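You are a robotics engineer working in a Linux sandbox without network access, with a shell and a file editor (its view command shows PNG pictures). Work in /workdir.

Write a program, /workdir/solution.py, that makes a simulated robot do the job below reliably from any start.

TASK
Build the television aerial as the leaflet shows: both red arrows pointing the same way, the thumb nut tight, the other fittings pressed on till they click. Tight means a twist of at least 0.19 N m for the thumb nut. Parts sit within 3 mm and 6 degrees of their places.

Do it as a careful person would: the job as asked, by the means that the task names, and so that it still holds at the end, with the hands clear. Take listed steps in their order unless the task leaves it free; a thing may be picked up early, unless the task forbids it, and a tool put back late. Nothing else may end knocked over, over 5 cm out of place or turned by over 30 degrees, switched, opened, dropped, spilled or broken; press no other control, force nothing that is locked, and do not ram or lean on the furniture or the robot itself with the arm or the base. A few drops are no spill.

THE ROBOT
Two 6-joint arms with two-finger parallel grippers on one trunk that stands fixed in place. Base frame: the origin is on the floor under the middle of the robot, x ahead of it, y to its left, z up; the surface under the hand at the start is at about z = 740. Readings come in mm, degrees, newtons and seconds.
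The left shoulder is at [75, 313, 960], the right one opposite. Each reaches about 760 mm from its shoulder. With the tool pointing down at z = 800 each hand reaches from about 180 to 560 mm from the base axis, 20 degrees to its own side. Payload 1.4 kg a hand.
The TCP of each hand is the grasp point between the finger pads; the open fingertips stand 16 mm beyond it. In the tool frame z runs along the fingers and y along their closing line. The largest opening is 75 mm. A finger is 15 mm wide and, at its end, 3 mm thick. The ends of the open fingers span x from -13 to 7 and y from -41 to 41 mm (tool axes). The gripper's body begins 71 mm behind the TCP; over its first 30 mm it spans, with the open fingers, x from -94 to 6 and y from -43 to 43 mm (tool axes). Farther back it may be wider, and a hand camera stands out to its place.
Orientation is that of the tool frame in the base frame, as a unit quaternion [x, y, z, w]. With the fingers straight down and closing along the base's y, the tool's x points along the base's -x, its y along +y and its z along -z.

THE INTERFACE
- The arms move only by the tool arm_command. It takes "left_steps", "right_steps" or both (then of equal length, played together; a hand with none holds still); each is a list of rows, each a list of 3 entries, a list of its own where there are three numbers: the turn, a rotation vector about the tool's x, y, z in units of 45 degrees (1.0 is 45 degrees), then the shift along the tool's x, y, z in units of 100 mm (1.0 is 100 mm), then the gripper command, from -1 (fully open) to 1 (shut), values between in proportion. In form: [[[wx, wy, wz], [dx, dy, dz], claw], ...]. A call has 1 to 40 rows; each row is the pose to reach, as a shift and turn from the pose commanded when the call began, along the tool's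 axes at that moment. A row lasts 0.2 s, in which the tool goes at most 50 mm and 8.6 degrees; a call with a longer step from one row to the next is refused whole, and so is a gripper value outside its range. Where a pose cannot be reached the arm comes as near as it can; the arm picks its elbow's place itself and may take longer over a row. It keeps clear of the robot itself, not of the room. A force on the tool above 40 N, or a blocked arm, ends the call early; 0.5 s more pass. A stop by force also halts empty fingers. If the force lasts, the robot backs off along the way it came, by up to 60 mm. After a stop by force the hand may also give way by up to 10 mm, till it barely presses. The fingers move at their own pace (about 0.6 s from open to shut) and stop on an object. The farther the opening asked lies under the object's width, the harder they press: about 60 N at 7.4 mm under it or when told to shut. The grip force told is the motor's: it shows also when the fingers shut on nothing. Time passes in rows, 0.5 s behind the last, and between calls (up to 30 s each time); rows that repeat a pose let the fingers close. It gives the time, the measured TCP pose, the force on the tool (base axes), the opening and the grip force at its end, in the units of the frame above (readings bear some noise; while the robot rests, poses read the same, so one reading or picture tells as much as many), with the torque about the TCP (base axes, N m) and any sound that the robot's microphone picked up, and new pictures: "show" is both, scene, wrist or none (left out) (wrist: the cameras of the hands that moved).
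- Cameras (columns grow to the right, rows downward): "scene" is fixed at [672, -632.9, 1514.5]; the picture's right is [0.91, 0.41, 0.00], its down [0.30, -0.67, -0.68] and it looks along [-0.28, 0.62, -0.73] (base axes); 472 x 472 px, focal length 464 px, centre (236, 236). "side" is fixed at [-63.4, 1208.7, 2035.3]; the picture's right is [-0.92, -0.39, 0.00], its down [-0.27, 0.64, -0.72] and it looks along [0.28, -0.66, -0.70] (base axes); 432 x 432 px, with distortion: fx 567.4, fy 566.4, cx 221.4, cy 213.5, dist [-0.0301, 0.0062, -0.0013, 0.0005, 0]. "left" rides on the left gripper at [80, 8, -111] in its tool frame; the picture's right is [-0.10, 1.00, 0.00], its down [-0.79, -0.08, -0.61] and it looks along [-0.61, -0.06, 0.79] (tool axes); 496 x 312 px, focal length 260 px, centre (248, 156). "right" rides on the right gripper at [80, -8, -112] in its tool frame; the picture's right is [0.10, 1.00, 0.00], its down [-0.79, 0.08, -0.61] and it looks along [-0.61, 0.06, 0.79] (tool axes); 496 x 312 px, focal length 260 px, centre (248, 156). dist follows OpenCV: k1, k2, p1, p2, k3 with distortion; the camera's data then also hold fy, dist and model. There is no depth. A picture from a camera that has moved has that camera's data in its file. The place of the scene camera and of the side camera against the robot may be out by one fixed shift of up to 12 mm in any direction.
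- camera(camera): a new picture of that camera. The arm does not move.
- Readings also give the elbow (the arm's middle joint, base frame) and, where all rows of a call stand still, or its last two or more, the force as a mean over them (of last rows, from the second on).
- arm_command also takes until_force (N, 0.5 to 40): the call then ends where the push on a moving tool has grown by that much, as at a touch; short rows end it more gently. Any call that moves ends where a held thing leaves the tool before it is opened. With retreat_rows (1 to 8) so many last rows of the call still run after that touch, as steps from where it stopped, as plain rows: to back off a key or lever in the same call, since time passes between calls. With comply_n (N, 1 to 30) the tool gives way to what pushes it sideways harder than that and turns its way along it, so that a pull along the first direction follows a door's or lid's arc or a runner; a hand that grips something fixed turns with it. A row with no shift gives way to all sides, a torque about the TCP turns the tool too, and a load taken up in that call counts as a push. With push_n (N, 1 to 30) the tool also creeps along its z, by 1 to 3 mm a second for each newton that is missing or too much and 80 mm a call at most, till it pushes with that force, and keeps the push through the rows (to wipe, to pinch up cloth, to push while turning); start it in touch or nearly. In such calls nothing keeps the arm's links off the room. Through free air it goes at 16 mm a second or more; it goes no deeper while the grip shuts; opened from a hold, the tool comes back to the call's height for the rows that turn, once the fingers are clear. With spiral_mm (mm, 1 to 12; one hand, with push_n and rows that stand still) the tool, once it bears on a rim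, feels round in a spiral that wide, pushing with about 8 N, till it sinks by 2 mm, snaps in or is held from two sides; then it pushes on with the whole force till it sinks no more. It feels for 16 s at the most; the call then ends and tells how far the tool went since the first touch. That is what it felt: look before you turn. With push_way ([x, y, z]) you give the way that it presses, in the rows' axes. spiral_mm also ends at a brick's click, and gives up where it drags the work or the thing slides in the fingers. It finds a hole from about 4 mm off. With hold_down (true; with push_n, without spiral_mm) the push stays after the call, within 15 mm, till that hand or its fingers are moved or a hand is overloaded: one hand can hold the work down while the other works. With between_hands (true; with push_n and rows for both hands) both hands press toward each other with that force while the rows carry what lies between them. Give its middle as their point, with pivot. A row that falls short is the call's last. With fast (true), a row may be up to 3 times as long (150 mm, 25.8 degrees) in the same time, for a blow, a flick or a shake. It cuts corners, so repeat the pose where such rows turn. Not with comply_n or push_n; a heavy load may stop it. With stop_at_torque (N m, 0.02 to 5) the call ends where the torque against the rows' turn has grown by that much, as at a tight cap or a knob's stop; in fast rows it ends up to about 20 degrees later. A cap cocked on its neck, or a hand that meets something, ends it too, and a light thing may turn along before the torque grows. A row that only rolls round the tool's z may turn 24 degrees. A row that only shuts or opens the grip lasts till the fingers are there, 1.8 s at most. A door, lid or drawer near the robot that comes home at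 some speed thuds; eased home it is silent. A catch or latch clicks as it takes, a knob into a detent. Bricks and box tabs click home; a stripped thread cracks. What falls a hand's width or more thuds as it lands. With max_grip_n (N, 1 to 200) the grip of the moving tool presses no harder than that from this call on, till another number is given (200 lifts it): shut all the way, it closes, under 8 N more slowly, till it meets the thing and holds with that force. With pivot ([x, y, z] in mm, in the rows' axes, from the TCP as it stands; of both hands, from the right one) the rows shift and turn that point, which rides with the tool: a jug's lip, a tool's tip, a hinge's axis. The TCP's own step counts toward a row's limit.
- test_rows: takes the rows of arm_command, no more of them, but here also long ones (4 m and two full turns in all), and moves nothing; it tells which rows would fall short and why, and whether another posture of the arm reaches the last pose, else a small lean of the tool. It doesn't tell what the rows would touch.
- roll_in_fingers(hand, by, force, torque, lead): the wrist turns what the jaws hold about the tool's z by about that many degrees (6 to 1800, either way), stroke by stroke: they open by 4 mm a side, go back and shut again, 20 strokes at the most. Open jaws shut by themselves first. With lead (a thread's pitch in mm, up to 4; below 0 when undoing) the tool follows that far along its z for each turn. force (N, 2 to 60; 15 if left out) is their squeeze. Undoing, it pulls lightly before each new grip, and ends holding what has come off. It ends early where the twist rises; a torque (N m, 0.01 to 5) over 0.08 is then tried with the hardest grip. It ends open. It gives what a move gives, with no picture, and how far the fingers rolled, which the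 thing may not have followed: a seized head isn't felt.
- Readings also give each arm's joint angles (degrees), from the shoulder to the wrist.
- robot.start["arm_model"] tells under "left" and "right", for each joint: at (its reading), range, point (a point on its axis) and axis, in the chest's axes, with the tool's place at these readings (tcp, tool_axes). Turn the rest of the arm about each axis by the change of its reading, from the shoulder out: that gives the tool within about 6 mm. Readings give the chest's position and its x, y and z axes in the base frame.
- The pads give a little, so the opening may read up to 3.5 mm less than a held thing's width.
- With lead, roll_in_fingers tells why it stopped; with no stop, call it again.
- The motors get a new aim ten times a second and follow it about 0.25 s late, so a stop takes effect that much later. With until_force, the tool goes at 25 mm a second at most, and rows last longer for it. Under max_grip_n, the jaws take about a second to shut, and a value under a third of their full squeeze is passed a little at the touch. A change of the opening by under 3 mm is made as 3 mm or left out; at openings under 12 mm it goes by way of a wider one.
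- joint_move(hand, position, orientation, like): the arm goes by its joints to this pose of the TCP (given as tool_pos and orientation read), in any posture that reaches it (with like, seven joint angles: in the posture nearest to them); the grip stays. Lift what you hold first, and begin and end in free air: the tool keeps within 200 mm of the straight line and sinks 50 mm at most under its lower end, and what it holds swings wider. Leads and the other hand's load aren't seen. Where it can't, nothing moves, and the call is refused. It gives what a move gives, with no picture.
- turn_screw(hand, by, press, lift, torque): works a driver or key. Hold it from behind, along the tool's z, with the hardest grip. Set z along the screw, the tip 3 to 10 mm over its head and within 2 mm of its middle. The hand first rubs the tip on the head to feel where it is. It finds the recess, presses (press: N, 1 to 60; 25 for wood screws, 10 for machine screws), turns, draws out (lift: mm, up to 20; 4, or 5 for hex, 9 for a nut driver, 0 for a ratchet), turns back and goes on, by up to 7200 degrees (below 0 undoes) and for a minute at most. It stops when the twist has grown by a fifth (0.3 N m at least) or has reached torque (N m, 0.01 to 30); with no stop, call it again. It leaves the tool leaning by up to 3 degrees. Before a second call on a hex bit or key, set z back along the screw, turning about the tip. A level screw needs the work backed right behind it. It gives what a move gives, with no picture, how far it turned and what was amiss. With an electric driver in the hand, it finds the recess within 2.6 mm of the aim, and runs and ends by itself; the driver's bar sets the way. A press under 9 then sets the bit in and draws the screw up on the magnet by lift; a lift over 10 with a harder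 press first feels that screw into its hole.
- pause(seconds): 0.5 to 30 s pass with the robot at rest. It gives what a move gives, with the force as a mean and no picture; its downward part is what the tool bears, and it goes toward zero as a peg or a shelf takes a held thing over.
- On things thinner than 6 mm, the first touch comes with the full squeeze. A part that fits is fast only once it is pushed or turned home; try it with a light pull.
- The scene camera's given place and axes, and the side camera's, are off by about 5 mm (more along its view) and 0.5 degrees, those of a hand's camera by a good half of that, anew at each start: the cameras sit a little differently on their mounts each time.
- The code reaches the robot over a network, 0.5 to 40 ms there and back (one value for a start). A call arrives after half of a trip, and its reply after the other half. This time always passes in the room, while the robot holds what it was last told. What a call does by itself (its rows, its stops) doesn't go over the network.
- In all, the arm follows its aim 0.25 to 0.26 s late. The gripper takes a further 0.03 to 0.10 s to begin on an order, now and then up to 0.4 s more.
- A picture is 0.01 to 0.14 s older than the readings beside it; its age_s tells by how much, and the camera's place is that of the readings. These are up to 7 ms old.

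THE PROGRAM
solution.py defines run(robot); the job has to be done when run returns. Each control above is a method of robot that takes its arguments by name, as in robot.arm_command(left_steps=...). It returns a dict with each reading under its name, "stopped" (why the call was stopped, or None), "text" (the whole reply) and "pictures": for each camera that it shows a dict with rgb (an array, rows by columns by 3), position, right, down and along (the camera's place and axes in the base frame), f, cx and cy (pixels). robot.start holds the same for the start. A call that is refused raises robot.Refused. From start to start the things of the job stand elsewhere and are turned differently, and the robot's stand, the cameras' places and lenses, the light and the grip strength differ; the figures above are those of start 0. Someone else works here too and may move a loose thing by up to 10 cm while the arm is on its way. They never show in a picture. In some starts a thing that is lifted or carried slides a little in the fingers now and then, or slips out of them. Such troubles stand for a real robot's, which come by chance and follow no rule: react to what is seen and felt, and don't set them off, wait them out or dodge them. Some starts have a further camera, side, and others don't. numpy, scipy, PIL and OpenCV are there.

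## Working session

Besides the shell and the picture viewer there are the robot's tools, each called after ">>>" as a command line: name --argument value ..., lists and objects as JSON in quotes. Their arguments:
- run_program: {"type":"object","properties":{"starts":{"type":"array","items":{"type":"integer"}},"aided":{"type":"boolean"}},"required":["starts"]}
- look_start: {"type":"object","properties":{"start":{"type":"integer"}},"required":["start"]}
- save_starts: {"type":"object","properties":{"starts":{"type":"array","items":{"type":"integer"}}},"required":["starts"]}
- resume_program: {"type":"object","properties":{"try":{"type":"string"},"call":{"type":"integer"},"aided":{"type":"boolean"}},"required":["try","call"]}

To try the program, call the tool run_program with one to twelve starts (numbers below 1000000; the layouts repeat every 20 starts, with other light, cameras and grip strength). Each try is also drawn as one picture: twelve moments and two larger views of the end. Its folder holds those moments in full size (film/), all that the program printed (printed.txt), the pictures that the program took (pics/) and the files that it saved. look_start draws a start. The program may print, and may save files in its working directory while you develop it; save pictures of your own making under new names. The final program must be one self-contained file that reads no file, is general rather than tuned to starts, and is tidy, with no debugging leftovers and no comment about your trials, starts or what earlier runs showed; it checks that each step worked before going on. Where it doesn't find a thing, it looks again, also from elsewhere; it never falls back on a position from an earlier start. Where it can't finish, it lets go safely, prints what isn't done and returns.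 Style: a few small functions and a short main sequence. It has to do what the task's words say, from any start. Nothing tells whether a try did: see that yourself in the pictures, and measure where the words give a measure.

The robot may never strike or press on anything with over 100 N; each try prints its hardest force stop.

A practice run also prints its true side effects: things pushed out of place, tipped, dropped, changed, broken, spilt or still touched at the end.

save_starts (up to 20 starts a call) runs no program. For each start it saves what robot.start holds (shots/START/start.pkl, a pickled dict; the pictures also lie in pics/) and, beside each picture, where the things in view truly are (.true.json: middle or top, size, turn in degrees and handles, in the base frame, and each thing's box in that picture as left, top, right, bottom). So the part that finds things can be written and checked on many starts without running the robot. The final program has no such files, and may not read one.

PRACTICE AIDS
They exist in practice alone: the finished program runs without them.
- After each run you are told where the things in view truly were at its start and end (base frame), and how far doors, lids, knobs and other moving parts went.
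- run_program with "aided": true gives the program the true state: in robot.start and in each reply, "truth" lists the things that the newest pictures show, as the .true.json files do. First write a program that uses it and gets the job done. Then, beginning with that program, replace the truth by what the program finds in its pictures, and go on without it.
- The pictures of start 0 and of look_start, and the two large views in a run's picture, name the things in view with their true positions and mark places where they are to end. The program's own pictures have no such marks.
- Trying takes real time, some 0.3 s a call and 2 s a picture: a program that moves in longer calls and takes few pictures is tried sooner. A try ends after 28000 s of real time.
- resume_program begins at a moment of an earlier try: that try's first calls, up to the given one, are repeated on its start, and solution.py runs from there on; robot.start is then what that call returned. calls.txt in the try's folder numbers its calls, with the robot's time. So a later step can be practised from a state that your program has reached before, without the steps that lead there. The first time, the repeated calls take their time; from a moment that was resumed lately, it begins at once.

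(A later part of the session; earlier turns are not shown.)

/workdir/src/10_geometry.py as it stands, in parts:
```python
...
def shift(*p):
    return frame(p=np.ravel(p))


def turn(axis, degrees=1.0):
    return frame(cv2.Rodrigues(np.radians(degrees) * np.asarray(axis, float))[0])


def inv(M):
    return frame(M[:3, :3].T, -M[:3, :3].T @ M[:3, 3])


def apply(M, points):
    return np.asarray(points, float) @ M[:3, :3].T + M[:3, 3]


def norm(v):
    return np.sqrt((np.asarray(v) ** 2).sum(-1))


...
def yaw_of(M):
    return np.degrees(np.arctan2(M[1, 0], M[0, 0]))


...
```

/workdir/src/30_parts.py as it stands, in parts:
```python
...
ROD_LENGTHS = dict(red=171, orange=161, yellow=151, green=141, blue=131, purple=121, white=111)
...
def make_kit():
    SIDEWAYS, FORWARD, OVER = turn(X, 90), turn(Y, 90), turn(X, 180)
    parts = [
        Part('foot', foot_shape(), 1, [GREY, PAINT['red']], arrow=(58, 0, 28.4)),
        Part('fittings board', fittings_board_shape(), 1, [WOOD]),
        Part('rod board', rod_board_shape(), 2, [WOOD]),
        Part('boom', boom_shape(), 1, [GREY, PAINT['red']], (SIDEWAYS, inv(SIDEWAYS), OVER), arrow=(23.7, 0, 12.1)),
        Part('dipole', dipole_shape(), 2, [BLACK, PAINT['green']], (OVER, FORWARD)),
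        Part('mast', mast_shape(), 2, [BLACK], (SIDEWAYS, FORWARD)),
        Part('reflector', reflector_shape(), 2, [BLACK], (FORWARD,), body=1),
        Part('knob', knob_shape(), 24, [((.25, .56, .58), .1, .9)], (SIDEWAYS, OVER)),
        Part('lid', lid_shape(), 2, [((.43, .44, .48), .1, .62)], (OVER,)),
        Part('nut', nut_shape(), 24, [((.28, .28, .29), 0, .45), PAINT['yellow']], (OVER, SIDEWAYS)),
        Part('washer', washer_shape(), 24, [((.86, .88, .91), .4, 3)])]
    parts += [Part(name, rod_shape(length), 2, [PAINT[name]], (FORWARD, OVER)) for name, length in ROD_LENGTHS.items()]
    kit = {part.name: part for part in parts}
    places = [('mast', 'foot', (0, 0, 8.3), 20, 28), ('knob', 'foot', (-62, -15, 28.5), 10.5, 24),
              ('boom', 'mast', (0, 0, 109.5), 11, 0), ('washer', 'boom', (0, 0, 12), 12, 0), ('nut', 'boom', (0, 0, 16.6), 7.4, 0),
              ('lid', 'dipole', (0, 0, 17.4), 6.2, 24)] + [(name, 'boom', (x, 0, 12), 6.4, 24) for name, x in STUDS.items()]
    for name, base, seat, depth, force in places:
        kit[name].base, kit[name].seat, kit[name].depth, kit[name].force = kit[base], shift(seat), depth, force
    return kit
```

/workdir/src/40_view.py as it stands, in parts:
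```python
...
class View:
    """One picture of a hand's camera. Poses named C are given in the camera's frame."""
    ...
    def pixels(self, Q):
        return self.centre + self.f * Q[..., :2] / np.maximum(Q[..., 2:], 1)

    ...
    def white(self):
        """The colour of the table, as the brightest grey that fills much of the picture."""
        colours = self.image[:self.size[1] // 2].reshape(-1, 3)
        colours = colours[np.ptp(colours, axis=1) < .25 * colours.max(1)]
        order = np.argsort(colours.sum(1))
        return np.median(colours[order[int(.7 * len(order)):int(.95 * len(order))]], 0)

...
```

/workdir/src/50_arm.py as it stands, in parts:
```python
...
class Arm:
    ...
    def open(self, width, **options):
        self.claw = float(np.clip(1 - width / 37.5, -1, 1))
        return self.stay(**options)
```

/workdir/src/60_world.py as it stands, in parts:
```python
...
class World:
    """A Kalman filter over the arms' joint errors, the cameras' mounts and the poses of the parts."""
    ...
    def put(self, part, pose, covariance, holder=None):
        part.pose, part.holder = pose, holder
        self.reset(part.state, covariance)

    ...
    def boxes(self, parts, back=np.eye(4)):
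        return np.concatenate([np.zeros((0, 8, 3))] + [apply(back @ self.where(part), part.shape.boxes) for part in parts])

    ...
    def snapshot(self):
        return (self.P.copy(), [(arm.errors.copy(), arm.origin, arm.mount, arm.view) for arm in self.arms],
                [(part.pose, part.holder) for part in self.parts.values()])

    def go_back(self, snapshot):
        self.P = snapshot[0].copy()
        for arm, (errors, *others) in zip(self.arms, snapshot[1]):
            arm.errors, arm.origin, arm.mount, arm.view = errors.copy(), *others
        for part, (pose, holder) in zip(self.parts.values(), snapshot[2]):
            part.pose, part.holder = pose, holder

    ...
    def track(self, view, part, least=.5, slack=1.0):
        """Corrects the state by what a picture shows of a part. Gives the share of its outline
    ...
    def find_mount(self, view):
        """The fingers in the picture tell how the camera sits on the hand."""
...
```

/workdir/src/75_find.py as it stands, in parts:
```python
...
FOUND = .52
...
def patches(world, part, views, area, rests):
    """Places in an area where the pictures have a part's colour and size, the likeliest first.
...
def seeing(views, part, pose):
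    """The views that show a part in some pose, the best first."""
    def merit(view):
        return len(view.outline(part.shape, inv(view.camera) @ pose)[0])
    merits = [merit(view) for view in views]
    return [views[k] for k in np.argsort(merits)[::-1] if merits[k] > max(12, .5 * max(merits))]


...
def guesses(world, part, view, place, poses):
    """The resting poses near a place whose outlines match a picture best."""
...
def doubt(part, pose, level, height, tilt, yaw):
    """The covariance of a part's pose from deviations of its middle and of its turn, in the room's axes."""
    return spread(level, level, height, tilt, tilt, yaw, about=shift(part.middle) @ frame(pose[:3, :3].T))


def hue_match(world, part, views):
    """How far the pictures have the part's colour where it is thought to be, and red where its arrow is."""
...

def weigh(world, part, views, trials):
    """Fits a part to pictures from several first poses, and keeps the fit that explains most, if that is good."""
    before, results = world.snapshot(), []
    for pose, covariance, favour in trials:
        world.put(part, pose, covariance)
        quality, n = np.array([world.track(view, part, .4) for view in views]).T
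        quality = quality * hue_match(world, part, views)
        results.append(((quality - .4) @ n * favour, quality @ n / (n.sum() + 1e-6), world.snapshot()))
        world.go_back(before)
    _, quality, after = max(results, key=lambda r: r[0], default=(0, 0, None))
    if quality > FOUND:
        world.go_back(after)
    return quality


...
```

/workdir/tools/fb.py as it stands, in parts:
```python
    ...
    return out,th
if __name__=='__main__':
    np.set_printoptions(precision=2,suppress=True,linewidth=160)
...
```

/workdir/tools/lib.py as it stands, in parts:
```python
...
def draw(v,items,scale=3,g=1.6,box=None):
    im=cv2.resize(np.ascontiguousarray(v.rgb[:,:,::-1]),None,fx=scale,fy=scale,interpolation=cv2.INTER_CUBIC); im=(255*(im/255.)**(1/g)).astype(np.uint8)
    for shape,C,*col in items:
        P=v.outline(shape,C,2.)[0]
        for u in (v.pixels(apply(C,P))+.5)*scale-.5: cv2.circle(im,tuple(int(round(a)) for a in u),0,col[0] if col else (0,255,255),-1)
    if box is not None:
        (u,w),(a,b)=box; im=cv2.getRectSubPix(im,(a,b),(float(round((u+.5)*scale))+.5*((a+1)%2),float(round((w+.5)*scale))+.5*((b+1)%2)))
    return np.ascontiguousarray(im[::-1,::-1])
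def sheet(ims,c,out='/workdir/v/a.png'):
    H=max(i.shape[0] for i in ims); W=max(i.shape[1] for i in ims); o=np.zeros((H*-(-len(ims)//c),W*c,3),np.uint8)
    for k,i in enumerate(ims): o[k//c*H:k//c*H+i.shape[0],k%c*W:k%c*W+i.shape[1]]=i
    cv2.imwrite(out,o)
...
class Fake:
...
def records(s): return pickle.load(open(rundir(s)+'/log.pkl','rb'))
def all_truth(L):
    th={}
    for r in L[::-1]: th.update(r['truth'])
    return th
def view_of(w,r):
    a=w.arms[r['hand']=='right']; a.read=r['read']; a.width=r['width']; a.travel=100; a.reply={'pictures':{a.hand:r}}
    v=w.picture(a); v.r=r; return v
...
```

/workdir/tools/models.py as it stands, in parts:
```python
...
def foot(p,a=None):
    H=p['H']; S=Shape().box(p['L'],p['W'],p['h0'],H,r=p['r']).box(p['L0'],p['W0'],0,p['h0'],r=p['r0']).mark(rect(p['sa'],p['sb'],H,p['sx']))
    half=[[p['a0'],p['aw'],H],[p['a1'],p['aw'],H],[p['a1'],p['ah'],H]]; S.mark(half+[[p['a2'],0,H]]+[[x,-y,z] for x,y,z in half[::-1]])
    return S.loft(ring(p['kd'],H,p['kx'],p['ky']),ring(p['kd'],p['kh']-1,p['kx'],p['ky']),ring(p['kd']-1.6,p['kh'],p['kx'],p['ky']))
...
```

```bash
cd /workdir && cat > /tmp/h.py <<'E'
exec(open('/workdir/tools/lib.py').read())
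out={n:[] for n in('dipole','reflector','lid','washer','nut')}
for s in range(20,40):
    th=all_truth(records(s)); m=th['mast']; r=th['reflector']
    B=shift(*m['centre'][:2],740)@turn(Z,r['yaw'])@shift(55,-80.3,0)
    for n in out:
        t=th[n]; p=apply(inv(B),t['centre']); out[n].append([*p[:2],t['yaw']-r['yaw'],t['tilt'],t['foot_top_z'][0]])
for n in out: print(n,np.mean(out[n],0),np.std(out[n],0))
for n in('lid','washer','nut'): print(n,[tuple(int(x) for x in o[:3]) for o in out[n]])
E
python /tmp/h.py; cat runs/027_start39/printed.txt | head; ls runs/027_start39 v
```

```text
dipole [ 40.37  -2.44  26.75   0.   748.  ] [ 5.63 16.95 61.58  0.    0.  ]
reflector [119.99   0.21   0.     0.   748.  ] [0.33 0.62 0.   0.   0.  ]
lid [-39.92 -28.89  16.5    0.   748.  ] [ 21.03  27.79 111.19   0.     0.  ]
washer [-75.05  12.12  39.95   0.   748.  ] [35.32 43.85 98.79  0.    0.  ]
nut [-84.22   5.98  39.6    0.   748.  ] [36.98 25.48 72.59  0.    0.  ]
lid [(-79, -39, 108), (-45, -39, 0), (-43, -39, 0), (-21, 9, 106), (-13, 38, 177), (-60, 6, 171), (-23, -14, -123), (-38, -63, 10), (-24, 11, -135), (-39, -62, 106), (-19, -40, -67), (-45, -39, 0), (-15, -38, 86), (-45, -38, 0), (-43, -39, 0), (-65, -27, 171), (-63, -63, -92), (-82, -59, -152), (-19, -36, 142), (-12, 1, -178)]
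washer [(-98, 66, 1), (-115, 50, 90), (-101, -55, 163), (-115, 50, 90), (-115, 50, 90), (-51, -63, 133), (-114, 50, 90), (-90, -21, 76), (-59, -59, 105), (-28, 38, 100), (-28, 16, 25), (-57, 37, 108), (-81, -7, 89), (-71, 30, 70), (-103, -28, -55), (-42, 32, 37), (-9, 11, -159), (-14, 69, -175), (-100, -59, 93), (-106, 34, -172)]
nut [(-55, 15, -31), (-115, -9, 90), (-69, 20, -32), (-115, -9, 90), (-115, -9, 90), (-115, -9, 90), (-115, -9, 90), (-26, 32, -14), (-115, -9, 90), (-89, 17, 126), (-114, 60, 36), (-96, -45, -76), (-24, 24, 0), (-115, -9, 90), (-2, 64, -144), (-115, -9, 90), (-75, -6, -55), (-35, 18, 95), (-114, -8, 90), (-61, 5, 77)]
runs/027_start39:
calls.pkl
calls.txt
film
film.png
log.pkl
pics
printed.txt
solution.py

v:
a.png
all.png
b.png
cams.pkl
col.pkl
fb.pkl
mean_left.png
mean_right.png
params.pkl
s0_left.png
s0_right.png
s0_scene.png
s0_side.png
```

```bash
cd /workdir && python - <<'E'
s=open('src/75_find.py').read()
i=s.index('def weigh(')
s=s[:i]+'''class Fit:
    """A part fitted to pictures from a first pose, with the state of the world that follows from it."""

    def __init__(self, world, part, views, pose, covariance, favour=1.0):
        before = world.snapshot()
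        world.put(part, pose, covariance)
        quality, n = np.array([world.track(view, part, .4) for view in views]).T
        self.quality = quality @ n / (n.sum() + 1e-6) * hue_match(world, part, views)
        self.merit = (self.quality - .35) * n.sum() ** .4 * favour
        self.views, self.pose, self.after = views, part.pose, world.snapshot()
        world.go_back(before)


def leaning(part, pose):
    """Poses like a flat one in which a part is propped up on one side."""
    middle = apply(pose, part.middle)
    level = [axis for axis in pose[:3, :3].T if abs(axis[2]) < .5]
    for axis, angle in itertools.product(level, (-22, 22)):
        M = turn(axis, angle) @ shift(-middle) @ pose
        lowest = apply(M, part.shape.boxes)[..., 2].min()
        if -lowest < middle[2] - apply(pose, part.body)[:, 2].min() + 8:
            yield shift(middle + 1.5 * Z) @ M


def find(world, part, views, area, rests=None, level=4, first=(), least=FOUND):
    """Searches an area, given by two corners, for a part in some pictures, trying the poses `first` too.
    Gives the quality of the best fit, and books that fit if it is good."""
    part.pose = part.holder = None
    found = []
    for place, poses in patches(world, part, views, np.array(area), rests or part.rests):
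        for view in seeing(views, part, shift(place) @ turn(Z, poses[0][1]) @ poses[0][0])[:1]:
            found += guesses(world, part, view, place, poses)
    found.sort(key=lambda f: -f[0])
    fits = []
    for pose in [*first] + [pose for score, pose in found[:8] if score > .55 * found[0][0]]:
        shown = views if len(views) < 4 else seeing(views, part, pose)[:3]
        if shown:
            fits.append(Fit(world, part, shown, pose, doubt(part, pose, level, .7, .7, 3), 1 + .04 * pose[2, 2]))
    fits.sort(key=lambda fit: -fit.merit)
    if part.seat is not None and fits and fits[0].quality < .85:
        fits += [Fit(world, part, fit.views, pose, doubt(part, pose, level, 3, 10, 6), .9)
                 for fit in fits[:3] for pose in leaning(part, fit.pose)]
    best = max((fit for fit in fits if fit.quality > least), key=lambda fit: fit.merit, default=None)
    world.fits = fits
    if best:
        world.go_back(best.after)
    return best.quality if best else 0
'''
open('src/75_find.py','w').write(s)
E
cat > /tmp/b.py <<'E'
exec(open('/workdir/tools/lib.py').read())
import time,sys
def centre(p):
    B=p.shape.boxes.reshape(-1,3); return apply(p.pose,(B.min(0)+B.max(0))/2)
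def report(w,th,n,off,q=0,always=False):
    p=w.parts[n]
    if p.pose is None: return f'{n[:4]}:MISS'
    if n not in th: return ''
    t=th[n]; d=norm((centre(p)-off-t['centre'])[:2]); tilt=np.degrees(np.arccos(np.clip(p.pose[2,2],-1,1)))
    per=360/len(p.turns); dy=(yaw_of(p.pose)-t['yaw']+per/2)%per-per/2
    if t['tilt'] and n in ROD_LENGTHS: dy=(np.degrees(np.arctan2(p.pose[1,2],p.pose[0,2]))-t['yaw']+180)%360-180
    bad=d>12 or abs(tilt-t['tilt'])>(40 if not always else 8) or (abs(dy)>8 and per>20 and not t['tilt'])
    return f'{n[:4]}:'+(f'{"BAD" if bad else ""}({d:.0f},T{tilt:.0f}/{t["tilt"]},y{dy:.0f},q{q:.2f})' if bad or always else f'{q:.2f}' if q<.58 else '') if bad or always or q<.58 else ''
HOME=dict(mast=shift(-55,80.3,7.5)@turn(Z,-90),dipole=shift(40,0,7.5),reflector=shift(120,0,7.5))
def survey(s):
    L=records(s); th=all_truth(L); w=World(Fake(0,s)); V=[]; t0=time.time()
    for r in L:
        if r['tag'] in('start','survey'):
            v=view_of(w,r); w.find_mount(v)
            if r['tag']=='survey': V.append(v)
    for a in w.arms: a.white=np.median([v.white() for v in V if v.arm is a],0)
    K=w.parts; foot=K['foot']; Q={}
    for v in (V[3],V[9],V[2],V[8]):
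        Q['foot']=find(w,foot,[v],((200,-250),(680,300)),level=30)
        if Q['foot']: break
    for v in seeing(V,foot,foot.pose): w.track(v,foot)
    for n,a,area in (('fittings board',1,((250,-560),(650,-100))),('rod board',0,((250,100),(650,560)))):
        Q[n]=find(w,K[n],V[6*a:6*a+6],area,level=15)
        if Q[n]:
            for v in V: w.track(v,K[n]); w.track(v,foot)
    around=lambda p,m:(lambda B:(B.min(0)[:2]-m,B.max(0)[:2]+m))(w.boxes([K[q] for q in p]).reshape(-1,3))
    for n,p in list(K.items())[3:]:
        area=around(['fittings board','rod board'],30) if n=='boom' else around(['rod board'],100) if n in ROD_LENGTHS else around(['fittings board'],60)
        Q[n]=find(w,p,V,area,p.rests[:1] if n in('boom','mast','dipole','reflector','lid','nut') else None,first=[K['fittings board'].pose@HOME[n]] if n in HOME else (),least=.45)
    off=centre(foot)-th['foot']['centre']
    print(s,round(time.time()-t0),off[:2].round(),*filter(None,(report(w,th,n,off,Q[n]) for n in K)),flush=True)
    return w,V,th,L
def close(s):
    w,V,th,L=survey(s); K=w.parts; out=[]
    for r in L:
        if r['tag']=='foot': w.track(view_of(w,r),K['foot'])
    off=centre(K['foot'])-th['foot']['centre']
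    for n in K:
        W=[view_of(w,r) for r in L if r['tag']==n]
        if len(W)>1:
            c=np.array(th[n]['centre'][:2])+off[:2]; K[n].pose=None
            for v in W: w.track(v,K['rod board' if n in ROD_LENGTHS else 'fittings board'])
            q=find(w,K[n],W,(c-30,c+30)); out.append(report(w,th,n,off,q,True))
    print('    ',*out,flush=True)
if __name__=='__main__':
  for s in map(int,sys.argv[1:]): close(s)
E
./par /tmp/b.py $(seq 20 39)
```

```text
20 23 [-5. -4.]
     foot:(0,T1/0,y-0,q0.85) knob:(3,T35/32,y-0,q0.70) gree:(4,T90/90,y-180,q0.77) whit:(4,T73/73,y-164,q0.64)
22 19 [0. 1.] dipo:0.54
     foot:(1,T1/0,y-0,q0.78) knob:(3,T2/0,y0,q0.60) gree:(1,T90/90,y-179,q0.65) whit:(0,T90/90,y-180,q0.54)
24 18 [-2. -2.] whit:BAD(8,T0/90,y66,q0.50)
     foot:(1,T1/0,y0,q0.84) knob:MISS red:(4,T90/90,y178,q0.67) yell:(4,T90/90,y1,q0.66) gree:(3,T90/90,y178,q0.66) whit:(2,T90/90,y161,q0.61)
26 20 [-3. -0.]
     foot:MISS knob:(5,T94/90,y-0,q0.65) whit:BAD(3,T112/69,y-5,q0.55)
28 17 [0. 3.]
     foot:(1,T1/0,y0,q0.82) knob:(1,T31/26,y-6,q0.74) whit:(2,T69/68,y178,q0.60)
30 18 [-5. -3.] dipo:0.57
     foot:(0,T1/0,y0,q0.80) knob:(1,T1/0,y-6,q0.79) whit:(5,T91/92,y77,q0.61)
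32 21 [-4. -0.]
     foot:(1,T1/0,y-0,q0.83) knob:(2,T2/0,y-2,q0.73) whit:(3,T90/90,y3,q0.69)
34 15 [-4. -4.] blue:BAD(5,T180/0,y-1,q0.65) whit:BAD(366,T75/90,y65,q0.76)
     foot:(1,T1/0,y-1,q0.91) whit:(4,T90/90,y-146,q0.68)
36 15 [-3.  1.] dipo:0.48 refl:0.56
     foot:(1,T1/0,y0,q0.80) knob:(2,T2/0,y3,q0.77) whit:(3,T91/90,y-89,q0.58)
38 16 [-2. -3.]
     foot:(1,T1/0,y0,q0.83) knob:(3,T2/0,y3,q0.76)
21 22 [-1.  0.]
     foot:(1,T1/0,y-1,q0.86) knob:(1,T2/0,y-1,q0.78) red:(3,T90/90,y180,q0.70) whit:MISS
23 19 [0. 1.]
     foot:(0,T1/0,y0,q0.84) knob:(2,T4/0,y3,q0.86) yell:(1,T90/90,y-1,q0.73)
25 21 [-4. -1.]
     foot:(1,T1/0,y1,q0.80) knob:(1,T37/33,y4,q0.63) blue:(1,T90/90,y-0,q0.65) whit:(2,T91/90,y1,q0.53)
27 19 [-4. 14.] dipo:0.57 blue:BAD(4,T68/125,y-179,q0.68) whit:BAD(327,T60/90,y135,q0.82)
     foot:(1,T1/0,y0,q0.79) knob:(9,T89/90,y2,q0.70) yell:(5,T89/90,y-178,q0.65) blue:MISS whit:(5,T90/90,y179,q0.54)
29 19 [5. 1.] boom:0.53
     foot:(0,T1/0,y-0,q0.86) knob:(3,T5/0,y2,q0.82) oran:(4,T115/117,y-1,q0.70) blue:(2,T92/90,y-25,q0.73) purp:(2,T90/90,y1,q0.73)
31 19 [-1.  2.] dipo:0.51
     foot:(1,T1/0,y0,q0.73) knob:(2,T4/0,y6,q0.77) whit:(2,T90/90,y180,q0.60)
33 17 [-0. -2.]
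     foot:(0,T1/0,y-0,q0.80) knob:(6,T3/0,y1,q0.77) whit:BAD(4,T68/111,y-165,q0.53)
35 16 [-3.  3.] boom:0.47 dipo:0.51
     foot:(1,T1/0,y0,q0.75) knob:(2,T2/0,y-6,q0.72) oran:BAD(4,T68/112,y-180,q0.76) gree:(2,T90/90,y178,q0.67) blue:(3,T87/90,y-179,q0.74) whit:(1,T90/90,y178,q0.70)
37 16 [10. 12.] dipo:0.45 refl:0.50
     foot:(0,T0/0,y2,q0.77) knob:(4,T1/0,y5,q0.83) oran:(10,T91/90,y-178,q0.64) yell:(11,T90/90,y1,q0.62) blue:(10,T107/110,y-1,q0.56)
39 16 [-3. -2.]
     foot:MISS knob:(4,T39/34,y-2,q0.78) blue:(2,T96/90,y-175,q0.73) purp:(1,T90/90,y-179,q0.59)
```

```bash
cd /workdir && cat > /tmp/c.py <<'E'
exec(open('/workdir/tools/lib.py').read())
ims=[]
for s,n in ((35,'orange'),(33,'white'),(27,'blue'),(26,'white'),(21,'white'),(37,'blue')):
    L=records(s); th=all_truth(L)
    for r in L:
        if r['tag']==n:
            v=View(r); uv=v.pixels(apply(inv(r['camera']),th[n]['centre'])); ims.append(draw(v,[],4,1.4,(uv,(300,300))))
sheet(ims,4)
E
python /tmp/c.py
```

```text
(no output)
```

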